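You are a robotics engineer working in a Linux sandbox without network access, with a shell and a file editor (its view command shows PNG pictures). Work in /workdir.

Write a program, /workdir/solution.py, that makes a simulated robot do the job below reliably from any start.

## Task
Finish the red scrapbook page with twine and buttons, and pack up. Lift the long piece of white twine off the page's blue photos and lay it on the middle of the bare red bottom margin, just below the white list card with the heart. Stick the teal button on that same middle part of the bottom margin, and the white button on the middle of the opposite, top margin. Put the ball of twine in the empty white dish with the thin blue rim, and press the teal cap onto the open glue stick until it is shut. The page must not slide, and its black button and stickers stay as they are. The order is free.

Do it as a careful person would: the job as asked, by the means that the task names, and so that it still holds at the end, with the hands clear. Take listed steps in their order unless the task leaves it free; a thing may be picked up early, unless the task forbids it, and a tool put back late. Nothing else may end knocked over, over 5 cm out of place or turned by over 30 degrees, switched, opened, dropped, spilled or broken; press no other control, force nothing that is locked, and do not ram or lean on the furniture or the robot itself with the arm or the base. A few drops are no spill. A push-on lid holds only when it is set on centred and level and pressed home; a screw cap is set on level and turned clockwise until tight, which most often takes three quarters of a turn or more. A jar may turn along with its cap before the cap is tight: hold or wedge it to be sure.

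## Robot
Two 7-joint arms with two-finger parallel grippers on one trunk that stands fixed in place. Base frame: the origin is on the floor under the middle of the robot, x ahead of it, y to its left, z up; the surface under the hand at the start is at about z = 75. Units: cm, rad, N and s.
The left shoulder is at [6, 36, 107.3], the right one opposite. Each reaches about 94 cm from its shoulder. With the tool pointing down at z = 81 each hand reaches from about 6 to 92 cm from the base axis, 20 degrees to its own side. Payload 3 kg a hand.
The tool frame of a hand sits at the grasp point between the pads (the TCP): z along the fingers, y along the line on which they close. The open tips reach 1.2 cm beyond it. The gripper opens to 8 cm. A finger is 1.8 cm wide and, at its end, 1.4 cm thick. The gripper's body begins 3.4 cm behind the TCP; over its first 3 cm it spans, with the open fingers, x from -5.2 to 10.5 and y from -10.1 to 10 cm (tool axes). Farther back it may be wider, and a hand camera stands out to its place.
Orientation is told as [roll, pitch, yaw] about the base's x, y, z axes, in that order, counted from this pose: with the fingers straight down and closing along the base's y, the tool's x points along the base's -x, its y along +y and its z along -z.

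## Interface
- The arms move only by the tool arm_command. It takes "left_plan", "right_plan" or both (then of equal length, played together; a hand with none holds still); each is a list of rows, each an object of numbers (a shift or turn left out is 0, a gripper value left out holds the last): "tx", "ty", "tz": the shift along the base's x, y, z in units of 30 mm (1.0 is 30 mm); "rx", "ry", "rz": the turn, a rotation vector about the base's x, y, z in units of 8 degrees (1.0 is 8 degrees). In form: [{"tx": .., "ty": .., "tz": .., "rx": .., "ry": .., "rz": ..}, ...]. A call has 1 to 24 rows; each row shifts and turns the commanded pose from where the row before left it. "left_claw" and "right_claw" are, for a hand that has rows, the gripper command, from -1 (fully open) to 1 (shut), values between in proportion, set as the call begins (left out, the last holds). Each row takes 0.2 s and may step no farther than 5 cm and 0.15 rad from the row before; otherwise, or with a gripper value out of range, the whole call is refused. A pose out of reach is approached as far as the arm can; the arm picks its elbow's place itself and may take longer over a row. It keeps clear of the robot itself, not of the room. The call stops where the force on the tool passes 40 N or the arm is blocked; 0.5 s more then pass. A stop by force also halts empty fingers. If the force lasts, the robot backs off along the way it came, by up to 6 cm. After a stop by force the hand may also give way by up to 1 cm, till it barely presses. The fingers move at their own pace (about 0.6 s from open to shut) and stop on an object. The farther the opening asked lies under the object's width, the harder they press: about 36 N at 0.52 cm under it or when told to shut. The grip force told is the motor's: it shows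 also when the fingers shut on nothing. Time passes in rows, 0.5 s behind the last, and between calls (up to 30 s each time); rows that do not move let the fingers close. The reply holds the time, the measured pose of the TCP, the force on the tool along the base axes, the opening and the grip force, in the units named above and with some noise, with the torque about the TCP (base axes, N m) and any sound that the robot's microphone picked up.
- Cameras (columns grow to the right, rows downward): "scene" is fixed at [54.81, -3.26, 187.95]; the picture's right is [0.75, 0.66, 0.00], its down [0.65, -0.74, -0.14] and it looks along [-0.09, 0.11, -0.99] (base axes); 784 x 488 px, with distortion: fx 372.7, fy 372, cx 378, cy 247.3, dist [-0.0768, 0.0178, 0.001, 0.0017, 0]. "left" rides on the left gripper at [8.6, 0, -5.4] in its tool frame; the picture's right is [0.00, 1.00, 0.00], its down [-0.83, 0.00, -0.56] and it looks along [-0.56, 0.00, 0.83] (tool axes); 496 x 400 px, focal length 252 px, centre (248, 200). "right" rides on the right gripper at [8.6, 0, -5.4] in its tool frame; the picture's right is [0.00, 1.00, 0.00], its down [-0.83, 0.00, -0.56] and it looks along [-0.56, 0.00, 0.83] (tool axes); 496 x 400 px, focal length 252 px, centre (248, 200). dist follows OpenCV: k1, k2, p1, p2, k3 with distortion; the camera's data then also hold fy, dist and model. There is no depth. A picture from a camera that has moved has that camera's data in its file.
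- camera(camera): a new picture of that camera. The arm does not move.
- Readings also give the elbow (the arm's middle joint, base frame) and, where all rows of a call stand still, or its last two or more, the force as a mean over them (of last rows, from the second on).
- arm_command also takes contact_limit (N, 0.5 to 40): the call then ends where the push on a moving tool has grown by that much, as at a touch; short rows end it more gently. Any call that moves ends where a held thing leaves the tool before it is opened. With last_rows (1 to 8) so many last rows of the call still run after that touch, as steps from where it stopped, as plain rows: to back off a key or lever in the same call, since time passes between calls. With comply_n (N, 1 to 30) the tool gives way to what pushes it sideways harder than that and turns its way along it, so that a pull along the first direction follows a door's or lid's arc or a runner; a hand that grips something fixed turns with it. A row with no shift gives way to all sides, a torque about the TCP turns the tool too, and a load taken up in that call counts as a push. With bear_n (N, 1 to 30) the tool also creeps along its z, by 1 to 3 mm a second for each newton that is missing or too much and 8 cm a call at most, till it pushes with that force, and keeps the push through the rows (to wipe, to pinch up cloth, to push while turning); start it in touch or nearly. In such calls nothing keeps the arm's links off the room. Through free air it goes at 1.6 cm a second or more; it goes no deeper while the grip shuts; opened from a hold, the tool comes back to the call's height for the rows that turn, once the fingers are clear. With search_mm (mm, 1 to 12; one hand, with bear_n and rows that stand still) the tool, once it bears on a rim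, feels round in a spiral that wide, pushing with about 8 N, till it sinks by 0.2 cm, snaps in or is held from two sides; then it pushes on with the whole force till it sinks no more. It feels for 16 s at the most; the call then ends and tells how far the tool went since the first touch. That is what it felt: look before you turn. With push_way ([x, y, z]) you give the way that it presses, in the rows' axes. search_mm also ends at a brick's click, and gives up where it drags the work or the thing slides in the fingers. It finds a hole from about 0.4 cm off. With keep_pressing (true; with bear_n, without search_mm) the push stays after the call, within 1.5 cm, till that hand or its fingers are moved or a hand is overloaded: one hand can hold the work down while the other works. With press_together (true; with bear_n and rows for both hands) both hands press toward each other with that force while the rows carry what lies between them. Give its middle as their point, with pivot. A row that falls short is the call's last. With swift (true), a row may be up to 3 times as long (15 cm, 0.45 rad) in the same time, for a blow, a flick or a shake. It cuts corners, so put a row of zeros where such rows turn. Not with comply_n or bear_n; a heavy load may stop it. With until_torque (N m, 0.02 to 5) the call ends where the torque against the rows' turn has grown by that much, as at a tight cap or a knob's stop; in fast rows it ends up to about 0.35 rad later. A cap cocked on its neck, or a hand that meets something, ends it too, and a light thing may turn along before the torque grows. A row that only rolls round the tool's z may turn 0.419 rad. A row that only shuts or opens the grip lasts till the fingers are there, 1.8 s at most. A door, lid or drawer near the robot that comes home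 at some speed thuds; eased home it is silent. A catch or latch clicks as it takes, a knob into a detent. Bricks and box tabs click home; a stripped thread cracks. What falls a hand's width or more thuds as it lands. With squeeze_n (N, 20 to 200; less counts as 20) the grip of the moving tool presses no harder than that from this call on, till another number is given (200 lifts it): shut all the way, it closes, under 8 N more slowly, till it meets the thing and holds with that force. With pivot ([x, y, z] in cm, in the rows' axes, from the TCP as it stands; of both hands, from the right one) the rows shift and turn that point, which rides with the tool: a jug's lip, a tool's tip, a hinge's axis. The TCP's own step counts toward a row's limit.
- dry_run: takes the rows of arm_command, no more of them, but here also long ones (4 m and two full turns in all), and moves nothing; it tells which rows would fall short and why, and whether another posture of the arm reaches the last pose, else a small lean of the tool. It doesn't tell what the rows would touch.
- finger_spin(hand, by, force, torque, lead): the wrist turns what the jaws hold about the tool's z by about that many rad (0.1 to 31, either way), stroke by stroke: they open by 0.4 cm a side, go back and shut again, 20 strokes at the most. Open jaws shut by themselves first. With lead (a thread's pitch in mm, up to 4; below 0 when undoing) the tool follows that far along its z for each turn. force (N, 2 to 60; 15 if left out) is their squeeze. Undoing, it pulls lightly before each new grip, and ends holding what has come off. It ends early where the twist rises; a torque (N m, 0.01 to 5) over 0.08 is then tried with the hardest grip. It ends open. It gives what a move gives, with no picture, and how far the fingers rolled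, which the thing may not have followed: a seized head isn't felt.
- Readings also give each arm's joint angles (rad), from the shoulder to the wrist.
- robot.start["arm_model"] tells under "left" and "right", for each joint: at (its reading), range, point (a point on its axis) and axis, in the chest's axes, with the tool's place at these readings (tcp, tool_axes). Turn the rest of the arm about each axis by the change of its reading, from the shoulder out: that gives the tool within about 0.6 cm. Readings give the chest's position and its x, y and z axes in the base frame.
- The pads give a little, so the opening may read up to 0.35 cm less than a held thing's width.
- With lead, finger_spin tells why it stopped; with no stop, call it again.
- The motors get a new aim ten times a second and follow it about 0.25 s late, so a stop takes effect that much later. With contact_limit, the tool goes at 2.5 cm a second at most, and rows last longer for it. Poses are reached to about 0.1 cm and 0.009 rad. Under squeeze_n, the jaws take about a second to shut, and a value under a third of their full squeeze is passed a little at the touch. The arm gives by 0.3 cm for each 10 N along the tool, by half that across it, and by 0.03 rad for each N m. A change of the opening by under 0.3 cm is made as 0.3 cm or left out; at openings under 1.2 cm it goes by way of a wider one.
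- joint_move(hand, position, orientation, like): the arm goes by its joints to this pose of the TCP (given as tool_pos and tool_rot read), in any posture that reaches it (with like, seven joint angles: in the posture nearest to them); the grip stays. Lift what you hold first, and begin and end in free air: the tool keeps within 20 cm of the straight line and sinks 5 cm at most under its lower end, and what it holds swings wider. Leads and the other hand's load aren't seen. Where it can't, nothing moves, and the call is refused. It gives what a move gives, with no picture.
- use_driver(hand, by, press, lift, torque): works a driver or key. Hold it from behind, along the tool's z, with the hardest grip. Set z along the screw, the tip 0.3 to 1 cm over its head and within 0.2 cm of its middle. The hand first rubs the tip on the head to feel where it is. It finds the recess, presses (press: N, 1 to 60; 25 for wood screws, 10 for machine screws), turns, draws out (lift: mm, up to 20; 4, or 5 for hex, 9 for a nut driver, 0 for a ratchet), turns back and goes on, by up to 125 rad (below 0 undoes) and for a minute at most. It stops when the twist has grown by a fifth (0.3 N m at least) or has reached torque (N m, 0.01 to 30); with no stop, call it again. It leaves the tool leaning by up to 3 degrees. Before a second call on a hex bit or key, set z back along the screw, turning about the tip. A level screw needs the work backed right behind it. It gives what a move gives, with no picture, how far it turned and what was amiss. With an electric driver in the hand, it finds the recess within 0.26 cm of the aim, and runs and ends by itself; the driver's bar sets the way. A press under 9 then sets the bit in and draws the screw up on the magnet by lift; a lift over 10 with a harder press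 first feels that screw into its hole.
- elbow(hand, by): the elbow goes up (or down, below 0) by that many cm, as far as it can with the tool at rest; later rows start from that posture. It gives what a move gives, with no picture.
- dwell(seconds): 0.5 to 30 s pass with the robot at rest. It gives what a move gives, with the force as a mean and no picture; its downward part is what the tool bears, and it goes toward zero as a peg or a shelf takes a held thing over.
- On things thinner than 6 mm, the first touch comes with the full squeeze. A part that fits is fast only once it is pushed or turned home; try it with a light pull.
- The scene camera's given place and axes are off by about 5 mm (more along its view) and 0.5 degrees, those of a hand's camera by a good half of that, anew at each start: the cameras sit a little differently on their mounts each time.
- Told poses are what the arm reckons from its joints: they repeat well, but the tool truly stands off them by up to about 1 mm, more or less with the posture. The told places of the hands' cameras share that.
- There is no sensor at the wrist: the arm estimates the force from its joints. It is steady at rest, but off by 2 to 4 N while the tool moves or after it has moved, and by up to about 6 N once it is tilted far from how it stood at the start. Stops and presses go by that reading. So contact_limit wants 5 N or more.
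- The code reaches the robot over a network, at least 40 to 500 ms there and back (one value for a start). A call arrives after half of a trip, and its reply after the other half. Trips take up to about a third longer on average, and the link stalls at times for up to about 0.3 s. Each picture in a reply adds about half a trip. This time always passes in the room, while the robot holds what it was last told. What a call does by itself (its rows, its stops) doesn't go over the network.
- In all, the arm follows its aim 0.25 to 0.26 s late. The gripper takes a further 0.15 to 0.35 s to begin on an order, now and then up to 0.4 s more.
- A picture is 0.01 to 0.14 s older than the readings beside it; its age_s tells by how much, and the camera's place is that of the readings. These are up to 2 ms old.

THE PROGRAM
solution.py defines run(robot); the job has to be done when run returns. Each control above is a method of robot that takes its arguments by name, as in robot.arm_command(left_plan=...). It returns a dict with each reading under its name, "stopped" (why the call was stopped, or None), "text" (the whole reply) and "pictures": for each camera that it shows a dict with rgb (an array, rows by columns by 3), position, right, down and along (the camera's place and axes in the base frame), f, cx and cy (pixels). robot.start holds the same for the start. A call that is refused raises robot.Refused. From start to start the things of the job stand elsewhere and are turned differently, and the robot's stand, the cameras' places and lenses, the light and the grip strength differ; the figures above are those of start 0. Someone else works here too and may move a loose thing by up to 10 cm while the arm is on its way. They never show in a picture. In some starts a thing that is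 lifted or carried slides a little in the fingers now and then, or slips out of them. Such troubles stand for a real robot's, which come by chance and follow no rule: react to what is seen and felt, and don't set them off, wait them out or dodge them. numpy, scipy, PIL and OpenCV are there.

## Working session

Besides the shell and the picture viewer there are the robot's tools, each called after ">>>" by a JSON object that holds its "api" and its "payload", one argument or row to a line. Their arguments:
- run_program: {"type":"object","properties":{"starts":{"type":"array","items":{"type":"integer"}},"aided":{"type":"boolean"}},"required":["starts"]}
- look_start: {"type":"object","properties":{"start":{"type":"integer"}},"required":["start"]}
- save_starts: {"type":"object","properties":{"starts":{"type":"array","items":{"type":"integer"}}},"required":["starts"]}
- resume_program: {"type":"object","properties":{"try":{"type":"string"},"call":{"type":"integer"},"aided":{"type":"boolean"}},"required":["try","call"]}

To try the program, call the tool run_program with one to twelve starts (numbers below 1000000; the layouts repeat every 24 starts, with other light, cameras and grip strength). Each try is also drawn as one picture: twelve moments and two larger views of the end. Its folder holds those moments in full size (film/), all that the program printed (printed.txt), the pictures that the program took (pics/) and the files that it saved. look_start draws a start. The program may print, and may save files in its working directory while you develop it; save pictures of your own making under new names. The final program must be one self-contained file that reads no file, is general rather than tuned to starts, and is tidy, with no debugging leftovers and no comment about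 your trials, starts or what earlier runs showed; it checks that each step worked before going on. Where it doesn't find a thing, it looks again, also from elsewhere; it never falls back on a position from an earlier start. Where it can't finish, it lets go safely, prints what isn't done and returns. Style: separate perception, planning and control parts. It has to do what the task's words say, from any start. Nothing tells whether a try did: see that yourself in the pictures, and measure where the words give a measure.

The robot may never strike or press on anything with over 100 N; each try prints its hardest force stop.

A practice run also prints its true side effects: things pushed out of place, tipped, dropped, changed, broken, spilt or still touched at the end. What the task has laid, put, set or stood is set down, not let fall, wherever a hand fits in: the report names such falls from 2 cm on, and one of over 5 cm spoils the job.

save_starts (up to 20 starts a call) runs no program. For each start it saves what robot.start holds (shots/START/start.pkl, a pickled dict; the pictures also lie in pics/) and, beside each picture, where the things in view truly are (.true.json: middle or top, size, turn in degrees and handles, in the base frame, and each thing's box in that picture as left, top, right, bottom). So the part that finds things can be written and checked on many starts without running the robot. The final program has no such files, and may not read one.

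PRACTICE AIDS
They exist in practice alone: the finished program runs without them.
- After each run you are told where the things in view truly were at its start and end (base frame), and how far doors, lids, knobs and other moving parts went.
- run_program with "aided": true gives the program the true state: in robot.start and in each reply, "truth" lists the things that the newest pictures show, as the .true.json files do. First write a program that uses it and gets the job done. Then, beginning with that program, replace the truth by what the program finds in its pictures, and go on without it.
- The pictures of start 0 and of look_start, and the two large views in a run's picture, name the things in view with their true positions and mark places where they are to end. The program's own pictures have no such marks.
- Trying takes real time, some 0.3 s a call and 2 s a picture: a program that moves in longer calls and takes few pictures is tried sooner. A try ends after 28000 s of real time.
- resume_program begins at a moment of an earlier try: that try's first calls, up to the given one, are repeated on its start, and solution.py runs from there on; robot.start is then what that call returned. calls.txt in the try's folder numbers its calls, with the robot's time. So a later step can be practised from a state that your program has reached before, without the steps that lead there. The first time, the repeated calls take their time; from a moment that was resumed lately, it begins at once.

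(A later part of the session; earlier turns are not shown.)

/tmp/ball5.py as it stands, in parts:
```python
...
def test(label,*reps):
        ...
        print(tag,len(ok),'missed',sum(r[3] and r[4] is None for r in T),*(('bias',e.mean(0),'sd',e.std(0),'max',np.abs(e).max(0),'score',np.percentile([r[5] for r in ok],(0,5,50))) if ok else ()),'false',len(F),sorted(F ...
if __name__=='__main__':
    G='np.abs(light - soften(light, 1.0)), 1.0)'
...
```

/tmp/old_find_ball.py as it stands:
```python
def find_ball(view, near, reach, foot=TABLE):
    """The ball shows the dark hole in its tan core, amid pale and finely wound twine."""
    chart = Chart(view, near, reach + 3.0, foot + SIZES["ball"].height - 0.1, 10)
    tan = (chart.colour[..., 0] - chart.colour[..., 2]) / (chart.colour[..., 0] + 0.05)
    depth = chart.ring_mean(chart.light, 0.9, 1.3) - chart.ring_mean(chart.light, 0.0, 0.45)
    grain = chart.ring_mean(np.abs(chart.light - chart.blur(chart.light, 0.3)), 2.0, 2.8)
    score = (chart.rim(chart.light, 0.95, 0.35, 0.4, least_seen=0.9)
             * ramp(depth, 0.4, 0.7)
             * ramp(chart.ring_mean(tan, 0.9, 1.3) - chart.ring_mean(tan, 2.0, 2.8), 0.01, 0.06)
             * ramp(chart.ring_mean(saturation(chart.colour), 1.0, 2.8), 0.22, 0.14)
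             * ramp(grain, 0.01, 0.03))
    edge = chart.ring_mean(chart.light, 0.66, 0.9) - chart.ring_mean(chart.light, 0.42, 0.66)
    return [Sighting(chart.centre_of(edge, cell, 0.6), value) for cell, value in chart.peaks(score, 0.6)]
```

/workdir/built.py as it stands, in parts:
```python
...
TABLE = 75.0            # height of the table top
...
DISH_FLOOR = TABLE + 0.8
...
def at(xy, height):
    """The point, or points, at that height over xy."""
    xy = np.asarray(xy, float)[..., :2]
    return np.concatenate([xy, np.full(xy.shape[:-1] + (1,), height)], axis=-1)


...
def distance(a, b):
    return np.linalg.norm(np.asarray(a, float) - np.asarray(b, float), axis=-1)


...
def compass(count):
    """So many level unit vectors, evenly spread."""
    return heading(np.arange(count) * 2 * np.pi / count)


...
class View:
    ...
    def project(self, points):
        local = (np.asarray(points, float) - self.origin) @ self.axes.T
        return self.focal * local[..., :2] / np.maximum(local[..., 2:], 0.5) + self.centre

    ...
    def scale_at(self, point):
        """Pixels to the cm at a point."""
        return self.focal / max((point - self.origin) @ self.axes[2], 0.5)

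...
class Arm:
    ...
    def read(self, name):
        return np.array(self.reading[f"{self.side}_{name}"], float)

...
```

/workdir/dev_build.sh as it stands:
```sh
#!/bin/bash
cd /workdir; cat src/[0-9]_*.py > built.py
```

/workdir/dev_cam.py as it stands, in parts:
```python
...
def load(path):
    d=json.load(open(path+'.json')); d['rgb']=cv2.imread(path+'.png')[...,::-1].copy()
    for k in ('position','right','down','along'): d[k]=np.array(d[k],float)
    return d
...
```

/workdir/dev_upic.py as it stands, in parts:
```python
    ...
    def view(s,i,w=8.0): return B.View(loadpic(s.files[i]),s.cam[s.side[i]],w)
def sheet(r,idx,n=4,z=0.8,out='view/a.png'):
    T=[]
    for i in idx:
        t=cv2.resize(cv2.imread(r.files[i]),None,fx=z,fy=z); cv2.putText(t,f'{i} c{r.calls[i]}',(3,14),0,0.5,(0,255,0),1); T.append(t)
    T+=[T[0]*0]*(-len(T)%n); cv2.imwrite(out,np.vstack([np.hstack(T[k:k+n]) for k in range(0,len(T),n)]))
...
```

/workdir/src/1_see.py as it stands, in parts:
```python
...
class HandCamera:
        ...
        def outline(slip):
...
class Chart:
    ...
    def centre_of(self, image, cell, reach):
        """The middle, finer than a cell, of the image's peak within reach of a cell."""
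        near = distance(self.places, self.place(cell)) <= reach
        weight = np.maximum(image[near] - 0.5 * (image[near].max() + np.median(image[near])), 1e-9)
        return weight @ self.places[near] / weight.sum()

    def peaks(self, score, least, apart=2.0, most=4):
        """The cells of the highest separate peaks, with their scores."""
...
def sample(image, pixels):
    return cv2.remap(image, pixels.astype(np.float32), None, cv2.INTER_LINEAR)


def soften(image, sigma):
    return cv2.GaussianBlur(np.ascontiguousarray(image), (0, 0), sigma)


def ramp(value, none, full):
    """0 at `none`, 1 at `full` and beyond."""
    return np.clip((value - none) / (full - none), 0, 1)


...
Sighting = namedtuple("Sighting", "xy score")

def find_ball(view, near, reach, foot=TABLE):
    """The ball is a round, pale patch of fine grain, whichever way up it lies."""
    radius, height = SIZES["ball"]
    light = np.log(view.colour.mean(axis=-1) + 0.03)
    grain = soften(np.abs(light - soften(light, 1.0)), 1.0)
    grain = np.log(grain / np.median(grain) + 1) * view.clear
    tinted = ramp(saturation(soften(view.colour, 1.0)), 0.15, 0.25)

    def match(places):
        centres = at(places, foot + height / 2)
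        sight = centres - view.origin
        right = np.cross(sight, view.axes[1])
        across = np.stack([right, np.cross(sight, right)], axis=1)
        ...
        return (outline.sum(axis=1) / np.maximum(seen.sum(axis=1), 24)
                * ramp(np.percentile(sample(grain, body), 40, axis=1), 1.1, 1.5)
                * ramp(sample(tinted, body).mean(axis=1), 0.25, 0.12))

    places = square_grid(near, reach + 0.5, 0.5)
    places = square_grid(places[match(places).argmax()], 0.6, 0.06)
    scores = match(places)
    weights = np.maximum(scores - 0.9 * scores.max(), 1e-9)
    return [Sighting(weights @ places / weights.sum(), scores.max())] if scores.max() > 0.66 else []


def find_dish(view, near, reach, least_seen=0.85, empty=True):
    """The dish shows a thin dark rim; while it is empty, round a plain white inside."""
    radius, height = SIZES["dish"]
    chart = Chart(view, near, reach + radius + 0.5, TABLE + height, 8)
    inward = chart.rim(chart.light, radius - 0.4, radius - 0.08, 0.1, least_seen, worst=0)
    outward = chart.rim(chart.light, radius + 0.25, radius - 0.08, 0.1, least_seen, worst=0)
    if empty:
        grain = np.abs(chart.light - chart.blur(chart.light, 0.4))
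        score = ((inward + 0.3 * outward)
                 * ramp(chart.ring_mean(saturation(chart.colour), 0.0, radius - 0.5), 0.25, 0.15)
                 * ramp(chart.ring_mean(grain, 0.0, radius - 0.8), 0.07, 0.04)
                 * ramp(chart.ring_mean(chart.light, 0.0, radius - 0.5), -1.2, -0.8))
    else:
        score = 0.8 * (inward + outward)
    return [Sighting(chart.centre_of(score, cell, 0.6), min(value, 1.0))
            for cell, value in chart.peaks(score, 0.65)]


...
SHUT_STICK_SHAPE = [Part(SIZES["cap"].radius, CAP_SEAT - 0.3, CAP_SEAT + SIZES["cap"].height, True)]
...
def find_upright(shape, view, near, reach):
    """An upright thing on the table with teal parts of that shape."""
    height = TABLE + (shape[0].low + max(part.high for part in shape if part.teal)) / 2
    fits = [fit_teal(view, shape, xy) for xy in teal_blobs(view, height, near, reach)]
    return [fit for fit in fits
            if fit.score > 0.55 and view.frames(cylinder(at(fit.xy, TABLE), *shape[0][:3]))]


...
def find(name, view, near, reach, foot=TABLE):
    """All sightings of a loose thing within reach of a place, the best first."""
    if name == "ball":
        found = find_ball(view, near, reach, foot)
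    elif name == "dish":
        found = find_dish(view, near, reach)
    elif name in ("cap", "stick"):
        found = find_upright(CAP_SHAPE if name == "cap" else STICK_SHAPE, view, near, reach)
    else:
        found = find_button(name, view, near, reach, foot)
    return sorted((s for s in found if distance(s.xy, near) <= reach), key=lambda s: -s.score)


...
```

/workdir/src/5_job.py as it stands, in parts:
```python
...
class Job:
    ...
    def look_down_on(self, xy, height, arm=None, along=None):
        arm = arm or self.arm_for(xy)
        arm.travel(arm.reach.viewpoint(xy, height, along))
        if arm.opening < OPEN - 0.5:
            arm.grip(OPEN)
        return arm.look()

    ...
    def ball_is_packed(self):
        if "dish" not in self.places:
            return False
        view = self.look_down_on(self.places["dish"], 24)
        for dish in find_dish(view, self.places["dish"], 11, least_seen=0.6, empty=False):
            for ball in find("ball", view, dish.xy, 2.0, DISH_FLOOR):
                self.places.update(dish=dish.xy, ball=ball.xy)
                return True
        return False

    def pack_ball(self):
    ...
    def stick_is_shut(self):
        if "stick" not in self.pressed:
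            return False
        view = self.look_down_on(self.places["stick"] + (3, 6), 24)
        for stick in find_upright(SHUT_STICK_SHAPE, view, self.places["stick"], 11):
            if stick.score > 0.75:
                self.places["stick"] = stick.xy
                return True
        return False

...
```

```bash
cd /workdir && cat > dev_edit.py <<'E'
def edit(p,*pairs):
    s=open(p).read()
    for a,b in pairs:
        assert s.count(a)==1,(s.count(a),a)
        s=s.replace(a,b)
    open(p,'w').write(s)
E
python - <<'E'
from dev_edit import edit
old=open('/tmp/old_find_ball.py').read().replace('def find_ball(view, near, reach, foot=TABLE)','def find_ball_core(view, near, reach, foot)').replace('The ball shows the dark hole','The upright ball shows the dark hole')
old=old.replace('''    return [Sighting(chart.centre_of(edge, cell, 0.6), value) for cell, value in chart.peaks(score, 0.6)]''','''    return [Sighting(chart.centre_of(edge, cell, 0.6), value)
            for cell, value in chart.peaks(score, 0.6)]''')
edit('src/1_see.py',('def find_ball(view, near, reach, foot=TABLE)','def find_ball_outline(view, near, reach, foot)'),
('soften(np.abs(light - soften(light, 1.0)), 1.0)','soften(np.abs(soften(light, 0.8) - soften(light, 1.8)), 1.0)'),
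('scores.max() > 0.66','scores.max() > 0.7'),
('def find_dish(',old+'def find_dish('),
('found = find_ball(view, near, reach, foot)','found = find_ball_outline(view, near, reach, foot) or find_ball_core(view, near, reach, foot)'))
edit('src/5_job.py',('''        if "dish" not in self.places:
            return False
        view = self.look_down_on(self.places["dish"], 24)
        for dish in find_dish(view, self.places["dish"], 11, least_seen=0.6, empty=False):
            for ball in find("ball", view, dish.xy, 2.0, DISH_FLOOR):
                self.places.update(dish=dish.xy, ball=ball.xy)
                return True
        return False
''','''        if "ball" not in self.places:
            return False
        for aside in ((0, 0), (4, 2)):
            view = self.look_down_on(self.places["ball"] + aside, 24)
            for dish in find_dish(view, self.places["ball"], 11, least_seen=0.6, empty=False):
                for ball in find("ball", view, dish.xy, 2.0, DISH_FLOOR):
                    self.places.update(dish=dish.xy, ball=ball.xy)
                    return True
        return False
'''),('''        view = self.look_down_on(self.places["stick"] + (3, 6), 24)
        for stick in find_upright(SHUT_STICK_SHAPE, view, self.places["stick"], 11):
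            if stick.score > 0.75:
                self.places["stick"] = stick.xy
                return True
''','''        for aside in ((3, 6), (3, -6)):
            view = self.look_down_on(self.places["stick"] + aside, 24)
            for stick in find_upright(SHUT_STICK_SHAPE, view, self.places["stick"], 11):
                if stick.score > 0.75:
                    self.places["stick"] = stick.xy
                    return True
'''))
E
./dev_build.sh; sed -i 's/^if __name__/if 0 and __name__/' /tmp/ball5.py; echo "test('both')" >> /tmp/ball5.py; python /tmp/ball5.py; grep -h "find_upright" runs/02[345]_*/log.txt | awk '{print $NF}' | sort | uniq -c | tr '\n' ' '
```

```text
      2 0.89.       1 0.90.      15 0.91.       6 0.92.      14 0.93.      21 0.94.       6 0.95.       3 0.96.       2 0.98. Traceback (most recent call last):
  File "/tmp/ball5.py", line 5, in <module>
    src=inspect.getsource(getattr(B,'find_ball_outline',B.find_ball)); name=src[4:src.index('(')]
                                                        ^^^^^^^^^^^
AttributeError: module 'built' has no attribute 'find_ball'. Did you mean: 'find_page'?
```

```bash
cd /workdir && sed -i "s/getattr(B,'find_ball_outline',B.find_ball)/B.find_ball_outline/" /tmp/ball5.py; python /tmp/ball5.py
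```

```text
===== both
ball_is_ 65 missed 0 bias [ 0.06 -0.  ] sd [0.07 0.07] max [0.21 0.32] score [0.81 0.93 0.97] false 0 []
hard_dis 1 missed 1 bias [0.13 0.02] sd [0. 0.] max [0.13 0.02] score [0.9 0.9 0.9] false 0 []
hard_hov 4 missed 0 bias [-0.07  0.01] sd [0.08 0.07] max [0.15 0.09] score [0.9  0.9  0.93] false 0 []
pack_bal 96 missed 0 bias [-0.03  0.04] sd [0.1  0.07] max [0.29 0.26] score [0.84 0.93 0.98] false 0 []
survey 56 missed 1 bias [0.13 0.03] sd [0.18 0.21] max [0.6  0.66] score [0.73 0.76 0.92] false 39 [(0.98, 64.0, 36.0), (0.97, 64.0, 32.0), (0.96, 63.0, 32.0)]
survey_h 18 missed 2 bias [ 0.1  -0.04] sd [0.14 0.14] max [0.33 0.29] score [0.72 0.75 0.84] false 1 [(0.9, 64.0, 36.0)]
```

```bash
cd /workdir && python - <<'E'
import sys; sys.path.insert(0,'/workdir')
from built import *; import built as B,pickle
S=pickle.load(open('/tmp/ballset2.pkl','rb')); T=[]
for d,n,tag,v,b in S:
    v.colour=v.colour.astype(np.float32)
    if tag=='hard_dish': xy=[b[:2]]
    elif tag.startswith('survey') and len(T)<6: xy=[s.xy for s in B.find('ball',v,v.origin[:2],28) if distance(s.xy,b[:2])>1][:1]
    else: continue
    for p in xy:
        c=at(p,81.5); k=int(10*v.scale_at(c)); print(d,n,tag,p.round(1),v.origin.round(),v.project(c).round())
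        T.append(cv2.resize(cv2.getRectSubPix(np.uint8(np.clip(v.colour*150,0,255)),(k,k),tuple(map(float,v.project(c)))),(200,200)))
cv2.imwrite('view/a.png',np.hstack(T)[...,::-1])
E
```

```text
020_start77 7 survey [63.6 41.5] [ 56.  46. 105.] [191. 271.]
020_start77 9 survey [63.3 35.8] [ 56.  17. 105.] [460. 201.]
020_start77 15 survey [24.3 10. ] [ 40.  -7. 105.] [490. 192.]
020_start80 7 survey [58.2 40.8] [ 56.  45. 105.] [196. 209.]
020_start82 9 survey [63.6 35.7] [ 56.  17. 105.] [462. 207.]
020_start82 15 survey [24.3  3.5] [ 40.  -7. 105.] [440. 143.]
026_133 36 hard_dish [44.3 51.5] [46. 52. 99.] [244. 172.]
026_133 51 hard_dish [44.3 51.5] [46. 53. 99.] [243. 173.]
```

View /workdir/view/a.png

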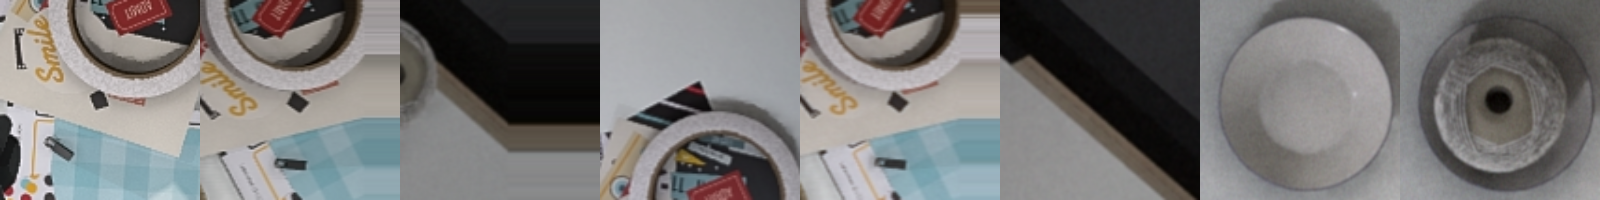

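```bash
cd /workdir && python - <<'E'
from dev_edit import edit
s=open('src/1_see.py').read()
a=s.index('def find_ball_core('); b=s.index('def find_dish(')
open('src/1_see.py','w').write(s[:a]+s[b:])
edit('src/1_see.py',('def find_ball_outline(','def find_ball('),('find_ball_outline(view, near, reach, foot) or find_ball_core(view, near, reach, foot)','find_ball(view, near, reach, foot)'))
E
./dev_build.sh; sed -i "s/B.find_ball_outline/B.find_ball/; /^test('both')/d" /tmp/ball5.py
cat >> /tmp/ball5.py <<'E'
S=[s for s in S if not(s[2]=='hard_dish' and s[1]==36)]
test('outline')
H=('''        return (outline.sum(axis=1) / np.maximum(seen.sum(axis=1), 24)
                * ramp(np.percentile(sample(grain, body), 40, axis=1), 1.1, 1.5)
''','''        hole, core = (np.median(sample(light, view.project(at(places[:, None] + ring * compass(8), foot + height - 0.1))), axis=1) for ring in (0.2, 1.1))
        cored = ramp(core - hole, 0.4, 0.8)
        return (outline.sum(axis=1) / np.maximum(seen.sum(axis=1), 24) * (1 + 0.3 * cored)
                * np.maximum(cored, ramp(np.percentile(sample(grain, body), 40, axis=1), 1.1, 1.5))
''')
test('cored',H)
test('gate',('1.1, 1.5','1.0, 1.35'),('/ 0.6)','/ 0.5)'))
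E
python /tmp/ball5.py
```

```text
===== outline
ball_is_ 65 missed 0 bias [ 0.06 -0.  ] sd [0.07 0.07] max [0.21 0.32] score [0.81 0.93 0.97] false 0 []
hard_dis 1 missed 0 bias [0.13 0.02] sd [0. 0.] max [0.13 0.02] score [0.9 0.9 0.9] false 0 []
hard_hov 4 missed 0 bias [-0.07  0.01] sd [0.08 0.07] max [0.15 0.09] score [0.9  0.9  0.93] false 0 []
pack_bal 96 missed 0 bias [-0.03  0.04] sd [0.1  0.07] max [0.29 0.26] score [0.84 0.93 0.98] false 0 []
survey 53 missed 3 bias [0.13 0.04] sd [0.18 0.21] max [0.6  0.66] score [0.73 0.76 0.92] false 0 []
survey_h 12 missed 8 bias [ 0.09 -0.02] sd [0.16 0.16] max [0.33 0.29] score [0.72 0.74 0.82] false 0 []
===== cored
ball_is_ 65 missed 0 bias [ 0.06 -0.  ] sd [0.07 0.07] max [0.21 0.32] score [0.81 1.21 1.26] false 0 []
hard_dis 1 missed 0 bias [0.13 0.02] sd [0. 0.] max [0.13 0.02] score [1.17 1.17 1.17] false 0 []
hard_hov 4 missed 0 bias [-0.07  0.01] sd [0.08 0.07] max [0.15 0.09] score [1.16 1.17 1.2 ] false 0 []
pack_bal 96 missed 0 bias [-0.03  0.04] sd [0.1  0.07] max [0.29 0.26] score [0.97 0.99 1.27] false 0 []
survey 56 missed 1 bias [0.13 0.03] sd [0.18 0.21] max [0.6  0.66] score [0.73 0.85 1.19] false 7 [(1.09, 67.0, 23.0), (0.94, 66.0, 35.0), (0.92, 67.0, 25.0)]
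survey_h 19 missed 2 bias [ 0.14 -0.04] sd [0.17 0.17] max [0.54 0.39] score [0.9  0.95 1.07] false 0 []
===== gate
ball_is_ 65 missed 0 bias [ 0.05 -0.  ] sd [0.07 0.07] max [0.21 0.32] score [0.82 0.95 0.98] false 0 []
hard_dis 1 missed 0 bias [0.13 0.01] sd [0. 0.] max [0.13 0.01] score [0.93 0.93 0.93] false 0 []
hard_hov 4 missed 0 bias [-0.07  0.01] sd [0.08 0.07] max [0.15 0.1 ] score [0.93 0.93 0.95] false 0 []
pack_bal 96 missed 0 bias [-0.03  0.04] sd [0.1  0.07] max [0.29 0.27] score [0.85 0.95 0.99] false 0 []
survey 54 missed 2 bias [0.13 0.04] sd [0.19 0.22] max [0.61 0.67] score [0.75 0.79 0.94] false 0 []
survey_h 18 missed 2 bias [ 0.12 -0.03] sd [0.15 0.17] max [0.36 0.36] score [0.75 0.78 0.87] false 0 []
```

```bash
cd /workdir && ls && wc -l src/*.py && grep -n "def find_ball" -A62 src/1_see.py
```

```text
__pycache__
built.py
ckpt_025.py
ckpt_026.py
data
dev_base.py
dev_build.sh
dev_bundle.py
dev_cam.py
dev_charts.py
dev_ctl.py
dev_data.py
dev_edit.py
dev_eval.py
dev_lay.py
dev_list.py
dev_log.py
dev_margin.py
dev_mock.py
dev_pads.py
dev_pic.py
dev_plan.py
dev_prof.py
dev_run.py
dev_sheet.py
dev_show.py
dev_stub.py
dev_truth.py
dev_tw.py
dev_upic.py
dev_x1.py
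mounts.pkl
pics
runs
shots
solution.py
src
start0
view
   90 src/0_head.py
  412 src/1_see.py
  177 src/2_page.py
  394 src/3_plan.py
  148 src/4_control.py
  523 src/5_job.py
 1744 total
213:def find_ball(view, near, reach, foot):
214-    """The ball is a round, pale patch of fine grain, whichever way up it lies."""
215-    radius, height = SIZES["ball"]
216-    light = np.log(view.colour.mean(axis=-1) + 0.03)
217-    grain = soften(np.abs(soften(light, 0.8) - soften(light, 1.8)), 1.0)
218-    grain = np.log(grain / np.median(grain) + 1) * view.clear
219-    tinted = ramp(saturation(soften(view.colour, 1.0)), 0.15, 0.25)
220-
221-    def match(places):
222-        centres = at(places, foot + height / 2)
223-        sight = centres - view.origin
224-        right = np.cross(sight, view.axes[1])
225-        across = np.stack([right, np.cross(sight, right)], axis=1)
226-        across /= np.linalg.norm(across, axis=-1, keepdims=True)
227-        swell = 1 / np.sqrt(1 - np.minimum(radius ** 2 / (sight ** 2).sum(axis=-1), 0.5))
228-        spokes = swell[:, None, None] * (compass(32) @ across)
229-        *body, inner, outer = (view.project(centres[:, None] + ring * spokes)
230-                               for ring in (0.4 * radius, 0.7 * radius, radius, radius + 0.5))
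231-        seen = sample(view.clear, inner) * sample(view.clear, outer)
232-        outline = seen * np.tanh((sample(grain, inner) - sample(grain, outer)) / 0.6)
233-        body = np.hstack([*body, inner])
234-        return (outline.sum(axis=1) / np.maximum(seen.sum(axis=1), 24)
235-                * ramp(np.percentile(sample(grain, body), 40, axis=1), 1.1, 1.5)
236-                * ramp(sample(tinted, body).mean(axis=1), 0.25, 0.12))
237-
238-    places = square_grid(near, reach + 0.5, 0.5)
239-    places = square_grid(places[match(places).argmax()], 0.6, 0.06)
240-    scores = match(places)
241-    weights = np.maximum(scores - 0.9 * scores.max(), 1e-9)
242-    return [Sighting(weights @ places / weights.sum(), scores.max())] if scores.max() > 0.7 else []
243-
244-
245-def find_dish(view, near, reach, least_seen=0.85, empty=True):
246-    """The dish shows a thin dark rim; while it is empty, round a plain white inside."""
247-    radius, height = SIZES["dish"]
248-    chart = Chart(view, near, reach + radius + 0.5, TABLE + height, 8)
249-    inward = chart.rim(chart.light, radius - 0.4, radius - 0.08, 0.1, least_seen, worst=0)
250-    outward = chart.rim(chart.light, radius + 0.25, radius - 0.08, 0.1, least_seen, worst=0)
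251-    if empty:
252-        grain = np.abs(chart.light - chart.blur(chart.light, 0.4))
253-        score = ((inward + 0.3 * outward)
254-                 * ramp(chart.ring_mean(saturation(chart.colour), 0.0, radius - 0.5), 0.25, 0.15)
255-                 * ramp(chart.ring_mean(grain, 0.0, radius - 0.8), 0.07, 0.04)
256-                 * ramp(chart.ring_mean(chart.light, 0.0, radius - 0.5), -1.2, -0.8))
257-    else:
258-        score = 0.8 * (inward + outward)
259-    return [Sighting(chart.centre_of(score, cell, 0.6), min(value, 1.0))
260-            for cell, value in chart.peaks(score, 0.65)]
261-
262-
263-def button_holes(chart):
264-    """In each cell, how well four dark holes in a plain face match, from 0 to 1."""
265-    reach = int(0.8 * chart.scale)
266-    places = np.moveaxis(np.mgrid[-reach:reach + 1, -reach:reach + 1], 0, -1) / chart.scale
267-    face = (np.linalg.norm(places, axis=-1) <= 0.8).astype(np.float32)
268-    light = chart.light - chart.blur(chart.light, 0.6)
269-    mean = cv2.filter2D(light, -1, face / face.sum())
270-    spread = np.sqrt(np.maximum(cv2.filter2D(light ** 2, -1, face / face.sum()) - mean ** 2, 0))
271-    best = np.zeros_like(light)
272-    for turn in np.arange(6) * np.pi / 12:
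273-        holes = 0.36 * heading(turn + np.arange(4) * np.pi / 2)
274-        model = -sum(np.exp(-0.5 * (distance(places, hole) / 0.13) ** 2) for hole in holes)
275-        model = (model - model[face > 0].mean()) * face
```

```bash
cd /workdir && python - <<'E'
from dev_edit import edit
edit('src/1_see.py',
 ("sample(grain, outer)) / 0.6)","sample(grain, outer)) / 0.5)"),
 ("40, axis=1), 1.1, 1.5)","40, axis=1), 1.0, 1.35)"))
E
./dev_build.sh && awk 'length>105' built.py | wc -l && cat src/0_head.py src/1_see.py
```

```text
0
"""Finish the scrapbook page with twine and buttons, and pack up.

The file has four parts: perception (pictures to places), planning (places to hand poses),
control (poses to arm commands) and the job, which uses the three step by step.
Lengths are in cm, angles in rad, and all places are in the robot's base frame.
"""
import itertools
from collections import namedtuple
from functools import partial

import cv2
import numpy as np
from scipy.optimize import least_squares
from scipy.spatial.transform import Rotation

TABLE = 75.0            # height of the table top
TIP = 1.2               # the fingertips reach this far beyond the TCP
OPEN = 8.0              # widest opening of a gripper
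UP = np.array([0.0, 0.0, 1.0])

Size = namedtuple("Size", "radius height")
SIZES = {
    "teal button": Size(1.15, 0.55),
    "white button": Size(1.5, 0.55),
    "ball": Size(3.6, 6.6),
    "dish": Size(5.5, 2.4),
    "stick": Size(1.2, 8.2),
    "cap": Size(1.22, 3.5),
}
CAP_SEAT = 6.2          # height of the stick's collar, on which the shut cap sits
CAP_BEVEL = 0.06        # the rounded edge of the cap's top
DISH_FLOOR = TABLE + 0.8
PAGE_TOP = TABLE + 0.05
TWINE_LENGTH = 22.0
TRACE_STEP = 0.2        # between the points of the twine's line

# Parts of the page, in its own axes (toward its top, toward its left) from its middle.
Patch = namedtuple("Patch", "middle half")
PAGE_HALF = 15.25
LIST_CARD = Patch(np.array([-4.8, 2.0]), np.array([5.1, 3.7]))
PHOTOS = Patch(np.array([-0.5, -7.5]), np.array([9.5, 3.5]))
BOTTOM_MARGIN = Patch(np.array([-12.95, 1.3]), np.array([2.2, 5.5]))
TOP_MARGIN = Patch(np.array([13.15, -2.25]), np.array([1.6, 6.0]))
LAYERS = [(Patch(np.zeros(2), np.full(2, PAGE_HALF)), PAGE_TOP), (LIST_CARD, TABLE + 0.2),
          (Patch(np.array([-0.9, -8.8]), np.array([10.3, 6.45])), TABLE + 0.4)]     # the photos' mat
KEEP_OFF = [Patch(np.array([-0.05, -11.2]), np.array([2.1, 2.7])),      # the ticket sticker
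            Patch(np.array([-7.8, 4.0]), np.array([1.6, 1.6])),         # the black button
            Patch(np.array([-5.4, 5.6]), np.array([2.3, 4.9]))]         # the short piece of twine


def at(xy, height):
    """The point, or points, at that height over xy."""
    xy = np.asarray(xy, float)[..., :2]
    return np.concatenate([xy, np.full(xy.shape[:-1] + (1,), height)], axis=-1)


def heading(angle):
    """The level unit vector, or vectors, of that angle."""
    return np.stack([np.cos(angle), np.sin(angle)], axis=-1)


def distance(a, b):
    return np.linalg.norm(np.asarray(a, float) - np.asarray(b, float), axis=-1)


def wrapped(angle):
    return (angle + np.pi) % (2 * np.pi) - np.pi


def compass(count):
    """So many level unit vectors, evenly spread."""
    return heading(np.arange(count) * 2 * np.pi / count)


def square_grid(middle, half, step):
    """Places a step apart, up to `half` from the middle along x and y."""
    count = round(half / step)
    return np.asarray(middle) + step * np.mgrid[-count:count + 1, -count:count + 1].reshape(2, -1).T


def cylinder(foot, radius, low, high):
    """Points on the two rims of an upright cylinder, at those heights over its foot."""
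    return foot + np.vstack([at(radius * compass(32), height) for height in (low, high)])


def tool_axes(rotation):
    """The tool's x, y and z (columns) for an orientation as the robot counts it."""
    return rotation.as_matrix() @ np.diag([-1.0, 1.0, -1.0])


# ======================================================================================
# Perception: cameras
# ======================================================================================

class HandCamera:
    """What is known of a hand's camera: its seat on the hand and its colour cast."""

    SEAT = np.array([8.6, 0.0, -5.36])
    SEAT_AXES = np.array([[0.0, 1.0, 0.0], [-0.8268, 0.0, -0.5625], [-0.5625, 0.0, 0.8268]])
    # Points of a pad (tool axes, y from its inner face) that make its outline in a picture.
    PAD_INSIDE, PAD_TIP, PAD_HEEL = (-0.17, -0.14, 1.03), (0.6, 0.6, 1.21), (-0.96, 0.6, -0.45)

    def __init__(self, offset):
        self.offset = offset        # of the told place from where the arm's readings put it
        self.slip = np.zeros(3)     # true seat less told seat, in the camera's axes
        self.white = np.full(3, 160.0, np.float32)

    def calibrate(self, pictures):
        """Takes white from the table and the true seat from where the open pads show."""
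        stack = np.array([p["rgb"] for p in pictures], np.float32)
        pixels = stack[:, :240:3, ::3].reshape(-1, 3)
        brightest = pixels.max(axis=1)
        table = (np.ptp(pixels, axis=1) < 0.3 * brightest) & (brightest > 50) & (brightest < 245)
        if table.any():
            self.white = np.median(pixels[table], axis=0)
        backlit = stack.mean(axis=-1).max(axis=0)

        def outline(slip):
            self.slip = slip
            view = View(pictures[0], self, OPEN)
            marks = []
            for sign in (-1, 1):
                local = [(x, sign * (y + OPEN / 2), z)
                         for x, y, z in (self.PAD_INSIDE, self.PAD_TIP, self.PAD_HEEL)]
                inside, tip, heel = view.project(view.from_tool(local))
                marks += [inside[0], tip[1], heel[1]]
            return np.array(marks)

        told = outline(np.zeros(3))
        seen = np.r_[self._pad_edges(backlit, *told[:3], 1), self._pad_edges(backlit, *told[3:], -1)]
        fit = least_squares(lambda slip: np.r_[(outline(slip) - seen) / 0.5, slip / 0.3],
                            np.zeros(3), loss="soft_l1")
        trusted = np.abs(fit.fun[:6]).max() < 6
        self.slip = fit.x if trusted else np.zeros(3)
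        return trusted

    @staticmethod
    def _pad_edges(grey, inside, tip, heel, inward):
        """The innermost column and the first and last row of a dark pad near those given."""
        zoom = 4
        left, top = int(inside - 20 * inward) - 45, int(tip) - 28
        window = cv2.resize(grey[top:int(heel) + 28, left:left + 90], None, fx=zoom, fy=zoom,
                            interpolation=cv2.INTER_CUBIC)
        dark = (window < np.percentile(window, (10, 75)).mean()).astype(np.uint8)
        _, labels, stats, _ = cv2.connectedComponentsWithStats(
            cv2.morphologyEx(dark, cv2.MORPH_OPEN, np.ones((9, 9))))
        if len(stats) < 2:
            return np.zeros(3)
        pad = labels == 1 + stats[1:, cv2.CC_STAT_AREA].argmax()
        columns = np.flatnonzero(pad.any(axis=0))
        edge = columns[-1] if inward > 0 else columns[0]
        strip = np.take(pad, edge - inward * np.arange(14 * zoom, 19 * zoom), axis=1, mode="clip")
        first = np.median(strip.argmax(axis=0))
        last = len(pad) - np.median(strip[::-1].argmax(axis=0))
        return np.array([edge + (inward > 0), first, last]) / zoom + (left, top, top) - 0.5


class View:
    """A picture of a hand's camera, with the geometry to measure in it."""

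    def __init__(self, picture, camera, opening):
        told = np.array(picture["position"], float) - camera.offset
        self.axes = np.array([picture[name] for name in ("right", "down", "along")], float)
        self.origin = told + camera.slip @ self.axes
        self.focal = picture["f"]
        self.centre = np.array([picture["cx"], picture["cy"]]) - 0.5
        self.tool = self.axes.T @ camera.SEAT_AXES
        self.tcp = told - self.tool @ camera.SEAT
        self.colour = np.asarray(picture["rgb"], np.float32) / camera.white
        self.clear = np.ones(self.colour.shape[:2], np.uint8)      # 0 where fingers hide the room
        for sign in (-1, 1):
            pad = list(itertools.product((-1.0, 1.0), (-0.05, 1.55), (-0.6, 1.3)))
            root = list(itertools.product((-1.3, 1.3), (0.0, 3.0), (-3.4,)))
            self.hide(self.from_tool((np.array(pad + root) + (0, opening / 2, 0)) * (1, sign, 1)))

    def from_tool(self, points):
        return self.tcp + np.asarray(points, float) @ self.tool.T

    def project(self, points):
        local = (np.asarray(points, float) - self.origin) @ self.axes.T
        return self.focal * local[..., :2] / np.maximum(local[..., 2:], 0.5) + self.centre

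    def on_plane(self, pixel, height):
        """Where the ray through a pixel meets the level plane at that height."""
        ray = np.append((np.asarray(pixel) - self.centre) / self.focal, 1.0) @ self.axes
        return (self.origin + ray * (height - self.origin[2]) / min(ray[2], -0.05))[:2]

    def scale_at(self, point):
        """Pixels to the cm at a point."""
        return self.focal / max((point - self.origin) @ self.axes[2], 0.5)

    def frames(self, points):
        """Whether all these points lie within the picture."""
        pixels = self.project(points)
        return bool(((pixels > 3) & (pixels < np.array(self.clear.shape[::-1]) - 4)).all())

    def hide(self, points):
        """Marks what lies behind the convex body with these corners as unseen."""
        hull = cv2.convexHull(np.round(self.project(points)).astype(np.int32))
        cv2.fillConvexPoly(self.clear, hull, 0)
        cv2.polylines(self.clear, [hull], True, 0, 3)


class Chart:
    """What a view shows of a level plane, redrawn to scale from straight above."""

    def __init__(self, view, middle, half, height, scale, axes=np.eye(2)):
        self.middle, self.scale, self.axes = np.asarray(middle, float), scale, axes
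        self.mid_cell = np.round(np.broadcast_to(half, 2) * scale).astype(int)
        cells = np.moveaxis(np.indices(2 * self.mid_cell + 1), 0, -1)
        self.places = self.place(cells)
        pixels = np.clip(view.project(at(self.places, height)), -9, 9999).astype(np.float32)
        self.colour = cv2.remap(view.colour, pixels, None, cv2.INTER_LINEAR,
                                borderMode=cv2.BORDER_REPLICATE)
        self.seen = cv2.remap(view.clear, pixels, None, cv2.INTER_NEAREST).astype(np.float32)
        self.light = np.log(np.maximum(self.colour.mean(axis=-1), 0) + 0.03)

    def place(self, cell):
        return self.middle + (np.asarray(cell) - self.mid_cell) / self.scale @ self.axes

    def cell(self, xy):
        return (np.asarray(xy) - self.middle) @ self.axes.T * self.scale + self.mid_cell

    def blur(self, image, sigma):
        return soften(image, sigma * self.scale)

    def shifted(self, image, offset):
        """In each cell, the image's value that far (in the chart's axes) from the cell."""
        matrix = np.float32([[1, 0, -offset[1] * self.scale], [0, 1, -offset[0] * self.scale]])
        return cv2.warpAffine(image, matrix, image.shape[::-1])

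    def ring_mean(self, image, inner, outer):
        """In each cell, the mean over what is seen of the ring round it."""
        reach = int(np.ceil(outer * self.scale))
        radius = np.hypot(*np.ogrid[-reach:reach + 1, -reach:reach + 1]) / self.scale
        ring = ((radius >= inner) & (radius <= outer)).astype(np.float32)
        total, count = (cv2.filter2D(part, -1, ring / ring.sum(), borderType=cv2.BORDER_CONSTANT)
                        for part in (image.astype(np.float32) * self.seen, self.seen))
        return total / np.maximum(count, 0.05)

    def rim(self, image, bright, dark, step, least_seen, worst=-1):
        """In each cell, how much of the way round it the image falls by `step` between two radii."""
        image = self.blur(image, 0.05)
        votes = count = 0
        for way in compass(32):
            seen = self.shifted(self.seen, way * bright) * self.shifted(self.seen, way * dark)
            fall = self.shifted(image, way * bright) - self.shifted(image, way * dark)
            votes, count = votes + seen * np.clip(fall / step, worst, 1), count + seen
        return votes / np.maximum(count, 32 * least_seen)

    def centre_of(self, image, cell, reach):
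        """The middle, finer than a cell, of the image's peak within reach of a cell."""
        near = distance(self.places, self.place(cell)) <= reach
        weight = np.maximum(image[near] - 0.5 * (image[near].max() + np.median(image[near])), 1e-9)
        return weight @ self.places[near] / weight.sum()

    def peaks(self, score, least, apart=2.0, most=4):
        """The cells of the highest separate peaks, with their scores."""
        score = score.copy()
        for _ in range(most):
            cell = np.unravel_index(score.argmax(), score.shape)
            if score[cell] < least:
                return
            yield cell, float(score[cell])
            score[distance(self.places, self.place(cell)) < apart] = 0


def sample(image, pixels):
    return cv2.remap(image, pixels.astype(np.float32), None, cv2.INTER_LINEAR)


def soften(image, sigma):
    return cv2.GaussianBlur(np.ascontiguousarray(image), (0, 0), sigma)


def ramp(value, none, full):
    """0 at `none`, 1 at `full` and beyond."""
    return np.clip((value - none) / (full - none), 0, 1)


def saturation(colour):
    return np.ptp(colour, axis=-1) / (colour.max(axis=-1) + 0.05)


def tealness(colour):
    """About 0 on grey and blue, 0.4 and more on teal, whatever the light."""
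    red, green, blue = np.moveaxis(colour, -1, 0)
    return (np.minimum(green, blue) - red - np.abs(green - blue)) / (green + 0.08)


def redness(colour):
    red, green, blue = np.moveaxis(colour, -1, 0)
    return (red - np.maximum(green, blue) - np.abs(green - blue)) / (red + 0.08)


# ======================================================================================
# Perception: the loose things
# ======================================================================================

Sighting = namedtuple("Sighting", "xy score")


def find_ball(view, near, reach, foot):
    """The ball is a round, pale patch of fine grain, whichever way up it lies."""
    radius, height = SIZES["ball"]
    light = np.log(view.colour.mean(axis=-1) + 0.03)
    grain = soften(np.abs(soften(light, 0.8) - soften(light, 1.8)), 1.0)
    grain = np.log(grain / np.median(grain) + 1) * view.clear
    tinted = ramp(saturation(soften(view.colour, 1.0)), 0.15, 0.25)

    def match(places):
        centres = at(places, foot + height / 2)
        sight = centres - view.origin
        right = np.cross(sight, view.axes[1])
        across = np.stack([right, np.cross(sight, right)], axis=1)
        across /= np.linalg.norm(across, axis=-1, keepdims=True)
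        swell = 1 / np.sqrt(1 - np.minimum(radius ** 2 / (sight ** 2).sum(axis=-1), 0.5))
        spokes = swell[:, None, None] * (compass(32) @ across)
        *body, inner, outer = (view.project(centres[:, None] + ring * spokes)
                               for ring in (0.4 * radius, 0.7 * radius, radius, radius + 0.5))
        seen = sample(view.clear, inner) * sample(view.clear, outer)
        outline = seen * np.tanh((sample(grain, inner) - sample(grain, outer)) / 0.5)
        body = np.hstack([*body, inner])
        return (outline.sum(axis=1) / np.maximum(seen.sum(axis=1), 24)
                * ramp(np.percentile(sample(grain, body), 40, axis=1), 1.0, 1.35)
                * ramp(sample(tinted, body).mean(axis=1), 0.25, 0.12))

    places = square_grid(near, reach + 0.5, 0.5)
    places = square_grid(places[match(places).argmax()], 0.6, 0.06)
    scores = match(places)
    weights = np.maximum(scores - 0.9 * scores.max(), 1e-9)
    return [Sighting(weights @ places / weights.sum(), scores.max())] if scores.max() > 0.7 else []


def find_dish(view, near, reach, least_seen=0.85, empty=True):
    """The dish shows a thin dark rim; while it is empty, round a plain white inside."""
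    radius, height = SIZES["dish"]
    chart = Chart(view, near, reach + radius + 0.5, TABLE + height, 8)
    inward = chart.rim(chart.light, radius - 0.4, radius - 0.08, 0.1, least_seen, worst=0)
    outward = chart.rim(chart.light, radius + 0.25, radius - 0.08, 0.1, least_seen, worst=0)
    if empty:
        grain = np.abs(chart.light - chart.blur(chart.light, 0.4))
        score = ((inward + 0.3 * outward)
                 * ramp(chart.ring_mean(saturation(chart.colour), 0.0, radius - 0.5), 0.25, 0.15)
                 * ramp(chart.ring_mean(grain, 0.0, radius - 0.8), 0.07, 0.04)
                 * ramp(chart.ring_mean(chart.light, 0.0, radius - 0.5), -1.2, -0.8))
    else:
        score = 0.8 * (inward + outward)
    return [Sighting(chart.centre_of(score, cell, 0.6), min(value, 1.0))
            for cell, value in chart.peaks(score, 0.65)]


def button_holes(chart):
    """In each cell, how well four dark holes in a plain face match, from 0 to 1."""
    reach = int(0.8 * chart.scale)
    places = np.moveaxis(np.mgrid[-reach:reach + 1, -reach:reach + 1], 0, -1) / chart.scale
    face = (np.linalg.norm(places, axis=-1) <= 0.8).astype(np.float32)
    light = chart.light - chart.blur(chart.light, 0.6)
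    mean = cv2.filter2D(light, -1, face / face.sum())
    spread = np.sqrt(np.maximum(cv2.filter2D(light ** 2, -1, face / face.sum()) - mean ** 2, 0))
    best = np.zeros_like(light)
    for turn in np.arange(6) * np.pi / 12:
        holes = 0.36 * heading(turn + np.arange(4) * np.pi / 2)
        model = -sum(np.exp(-0.5 * (distance(places, hole) / 0.13) ** 2) for hole in holes)
        model = (model - model[face > 0].mean()) * face
        model /= np.sqrt((model ** 2).sum() * face.sum())
        best = np.maximum(best, cv2.filter2D(light, -1, model.astype(np.float32)))
    return best / np.hypot(spread, 0.008) * cv2.erode(chart.seen, np.ones((reach, reach)))


def find_button(name, view, near, reach, foot=TABLE):
    """A button shows four holes in a round face of its colour."""
    radius, height = SIZES[name]
    chart = Chart(view, near, reach + 2.5, foot + height - 0.05, 12)
    holes = button_holes(chart)
    if name == "teal button":
        teal = tealness(chart.colour)
        face = (chart.rim(teal, radius - 0.35, radius + 0.45, 0.1, least_seen=0.5)
                * ramp(chart.ring_mean(teal, 0.0, radius - 0.2), 0.1, 0.25))
    else:
        face = (chart.rim(chart.light, radius - 0.45, radius + 0.15, 0.05, least_seen=0.5)
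                * ramp(chart.ring_mean(saturation(chart.colour), 0.0, radius - 0.3), 0.2, 0.12)
                * ramp(chart.ring_mean(np.abs(chart.light - chart.blur(chart.light, 0.15)), 0.75, 0.95),
                       0.06, 0.03))
    return [Sighting(chart.centre_of(holes, cell, 0.3), value)
            for cell, value in chart.peaks(ramp(holes, 0.2, 0.75) * face, 0.45)
            if view.frames(cylinder(at(chart.place(cell), foot), radius, 0.0, height))]


# Shapes are stacks of cylinders, the lowest first.
Part = namedtuple("Part", "radius low high teal")
CAP_SHAPE = [Part(SIZES["cap"].radius, 0.0, SIZES["cap"].height, True)]
STICK_SHAPE = [Part(1.17, 5.85, 6.1, True), Part(0.92, 6.1, 7.3, True),     # its collar and neck
               Part(0.82, 7.3, SIZES["stick"].height, False)]               # its glue
SHUT_STICK_SHAPE = [Part(SIZES["cap"].radius, CAP_SEAT - 0.3, CAP_SEAT + SIZES["cap"].height, True)]


def fit_teal(view, shape, xy):
    """Moves a shape over the table from a place till its teal parts match the picture's.

    The score is how well (0 to 1) the drawn and the seen teal then overlap.
    """
    zoom = 4
    corners = view.project(np.vstack([cylinder(at(xy, TABLE), *part[:3]) for part in shape]))
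    scale = view.scale_at(at(xy, TABLE + shape[0].high))
    limit = np.array(view.clear.shape[::-1])
    low = np.clip(corners.min(axis=0) - 1.5 * scale, 0, limit).astype(int)
    high = np.clip(corners.max(axis=0) + 1.5 * scale, 0, limit).astype(int)
    if (high - low).min() < 8:
        return Sighting(xy, 0.0)
    window = np.s_[low[1]:high[1], low[0]:high[0]]
    clear, teal = view.clear[window], ramp(tealness(view.colour[window]), 0.07, 0.27)

    def drawn(place):
        canvas = np.zeros((high - low)[::-1] * zoom, np.uint8)
        for part in shape:
            points = (view.project(cylinder(at(place, TABLE), *part[:3])) - low + 0.5) * zoom - 0.5
            hull = cv2.convexHull(np.round(np.clip(points, -9999, 9999) * 16).astype(np.int32))
            cv2.fillConvexPoly(canvas, hull, 255 * part.teal, shift=4)
        return cv2.resize(canvas, tuple(high - low), interpolation=cv2.INTER_AREA) / np.float32(255)

    for sigma in np.maximum(scale * np.repeat((0.4, 0.2, 0.1, 0.05), 2), 0.8):
        slopes = np.array([soften((drawn(xy + step) - drawn(xy - step)) * clear, sigma).ravel() / 0.1
                           for step in 0.05 * np.eye(2)])
        misfit = soften((teal - drawn(xy)) * clear, sigma).ravel()
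        xy = xy + np.clip(np.linalg.solve(slopes @ slopes.T + np.eye(2), slopes @ misfit), -0.5, 0.5)
    model = drawn(xy)
    around = clear * cv2.dilate(model, np.ones((2 * int(0.5 * scale) + 1,) * 2))
    union = max((np.maximum(model, teal) * around).sum(), 0.5 * model.sum(), 1.0)
    return Sighting(xy, float((np.minimum(model, teal) * clear).sum() / union))


def teal_blobs(view, height, near, reach):
    """The places, at that height, of the teal blobs that may be a cap or a collar."""
    teal = (soften(tealness(view.colour), 0.8) > 0.22).astype(np.uint8) * view.clear
    _, _, stats, middles = cv2.connectedComponentsWithStats(teal)
    for area, middle in zip(stats[1:, cv2.CC_STAT_AREA], middles[1:]):
        xy = view.on_plane(middle, height)
        if distance(xy, near) < reach + 1 and 0.4 < area / view.scale_at(at(xy, height)) ** 2 < 30:
            yield xy


def find_upright(shape, view, near, reach):
    """An upright thing on the table with teal parts of that shape."""
    height = TABLE + (shape[0].low + max(part.high for part in shape if part.teal)) / 2
    fits = [fit_teal(view, shape, xy) for xy in teal_blobs(view, height, near, reach)]
    return [fit for fit in fits
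            if fit.score > 0.55 and view.frames(cylinder(at(fit.xy, TABLE), *shape[0][:3]))]


def find_held_cap(view, foot):
    """The foot of the upright cap in the fingers, which is expected at that point, or None.

    The cap gleams, but it is always poor in red, so that colour rises across its outline.
    """
    radius, height = SIZES["cap"]
    red = soften(view.colour[..., 0], 0.7)
    rims = cylinder(foot, radius, 0.0, height - CAP_BEVEL)
    pixels = view.project(rims)
    loops = pixels.reshape(2, -1, 2)
    chords = (np.roll(loops, 1, axis=1) - np.roll(loops, -1, axis=1)).reshape(-1, 2)
    normals = chords[:, ::-1] * (1, -1) / np.linalg.norm(chords, axis=1, keepdims=True)
    normals *= np.sign((normals * (pixels - pixels.mean(axis=0))).sum(axis=1, keepdims=True))
    outline = cv2.convexHull(pixels.astype(np.float32), returnPoints=False).ravel()
    outline = outline[sample(view.clear, (pixels + 3 * normals)[None, outline])[0] > 0]
    shift = np.zeros(3)
    for step in (0.06, 0.015):
        shifts = shift + step * np.mgrid[-10:11, -10:11, -10:11].reshape(3, -1).T
        edges = view.project(rims[outline] + shifts[:, None])
        outside, inside = sample(red, edges + normals[outline]), sample(red, edges - normals[outline])
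        rises = np.maximum(outside - inside, 0)
        votes = rises / (rises + 0.15)
        best = (votes.mean(axis=1) - 0.1 * np.linalg.norm(shifts, axis=1)).argmax()
        shift = shifts[best]
    lower_rim = votes[best, outline < len(rims) // 2]
    return foot + shift if lower_rim.sum() > 4 else None


def find(name, view, near, reach, foot=TABLE):
    """All sightings of a loose thing within reach of a place, the best first."""
    if name == "ball":
        found = find_ball(view, near, reach, foot)
    elif name == "dish":
        found = find_dish(view, near, reach)
    elif name in ("cap", "stick"):
        found = find_upright(CAP_SHAPE if name == "cap" else STICK_SHAPE, view, near, reach)
    else:
        found = find_button(name, view, near, reach, foot)
    return sorted((s for s in found if distance(s.xy, near) <= reach), key=lambda s: -s.score)


def most_agreed(sightings):
    """The place that the sightings of several views support best, or None."""
    if not sightings:
        return None
    places = np.array([s.xy for s in sightings])
    weights = np.array([s.score for s in sightings]) ** 4
    support = (distance(places[:, None], places[None]) < 1.5) * weights
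    best = support[support.sum(axis=1).argmax()]
    return best @ places / best.sum()
```

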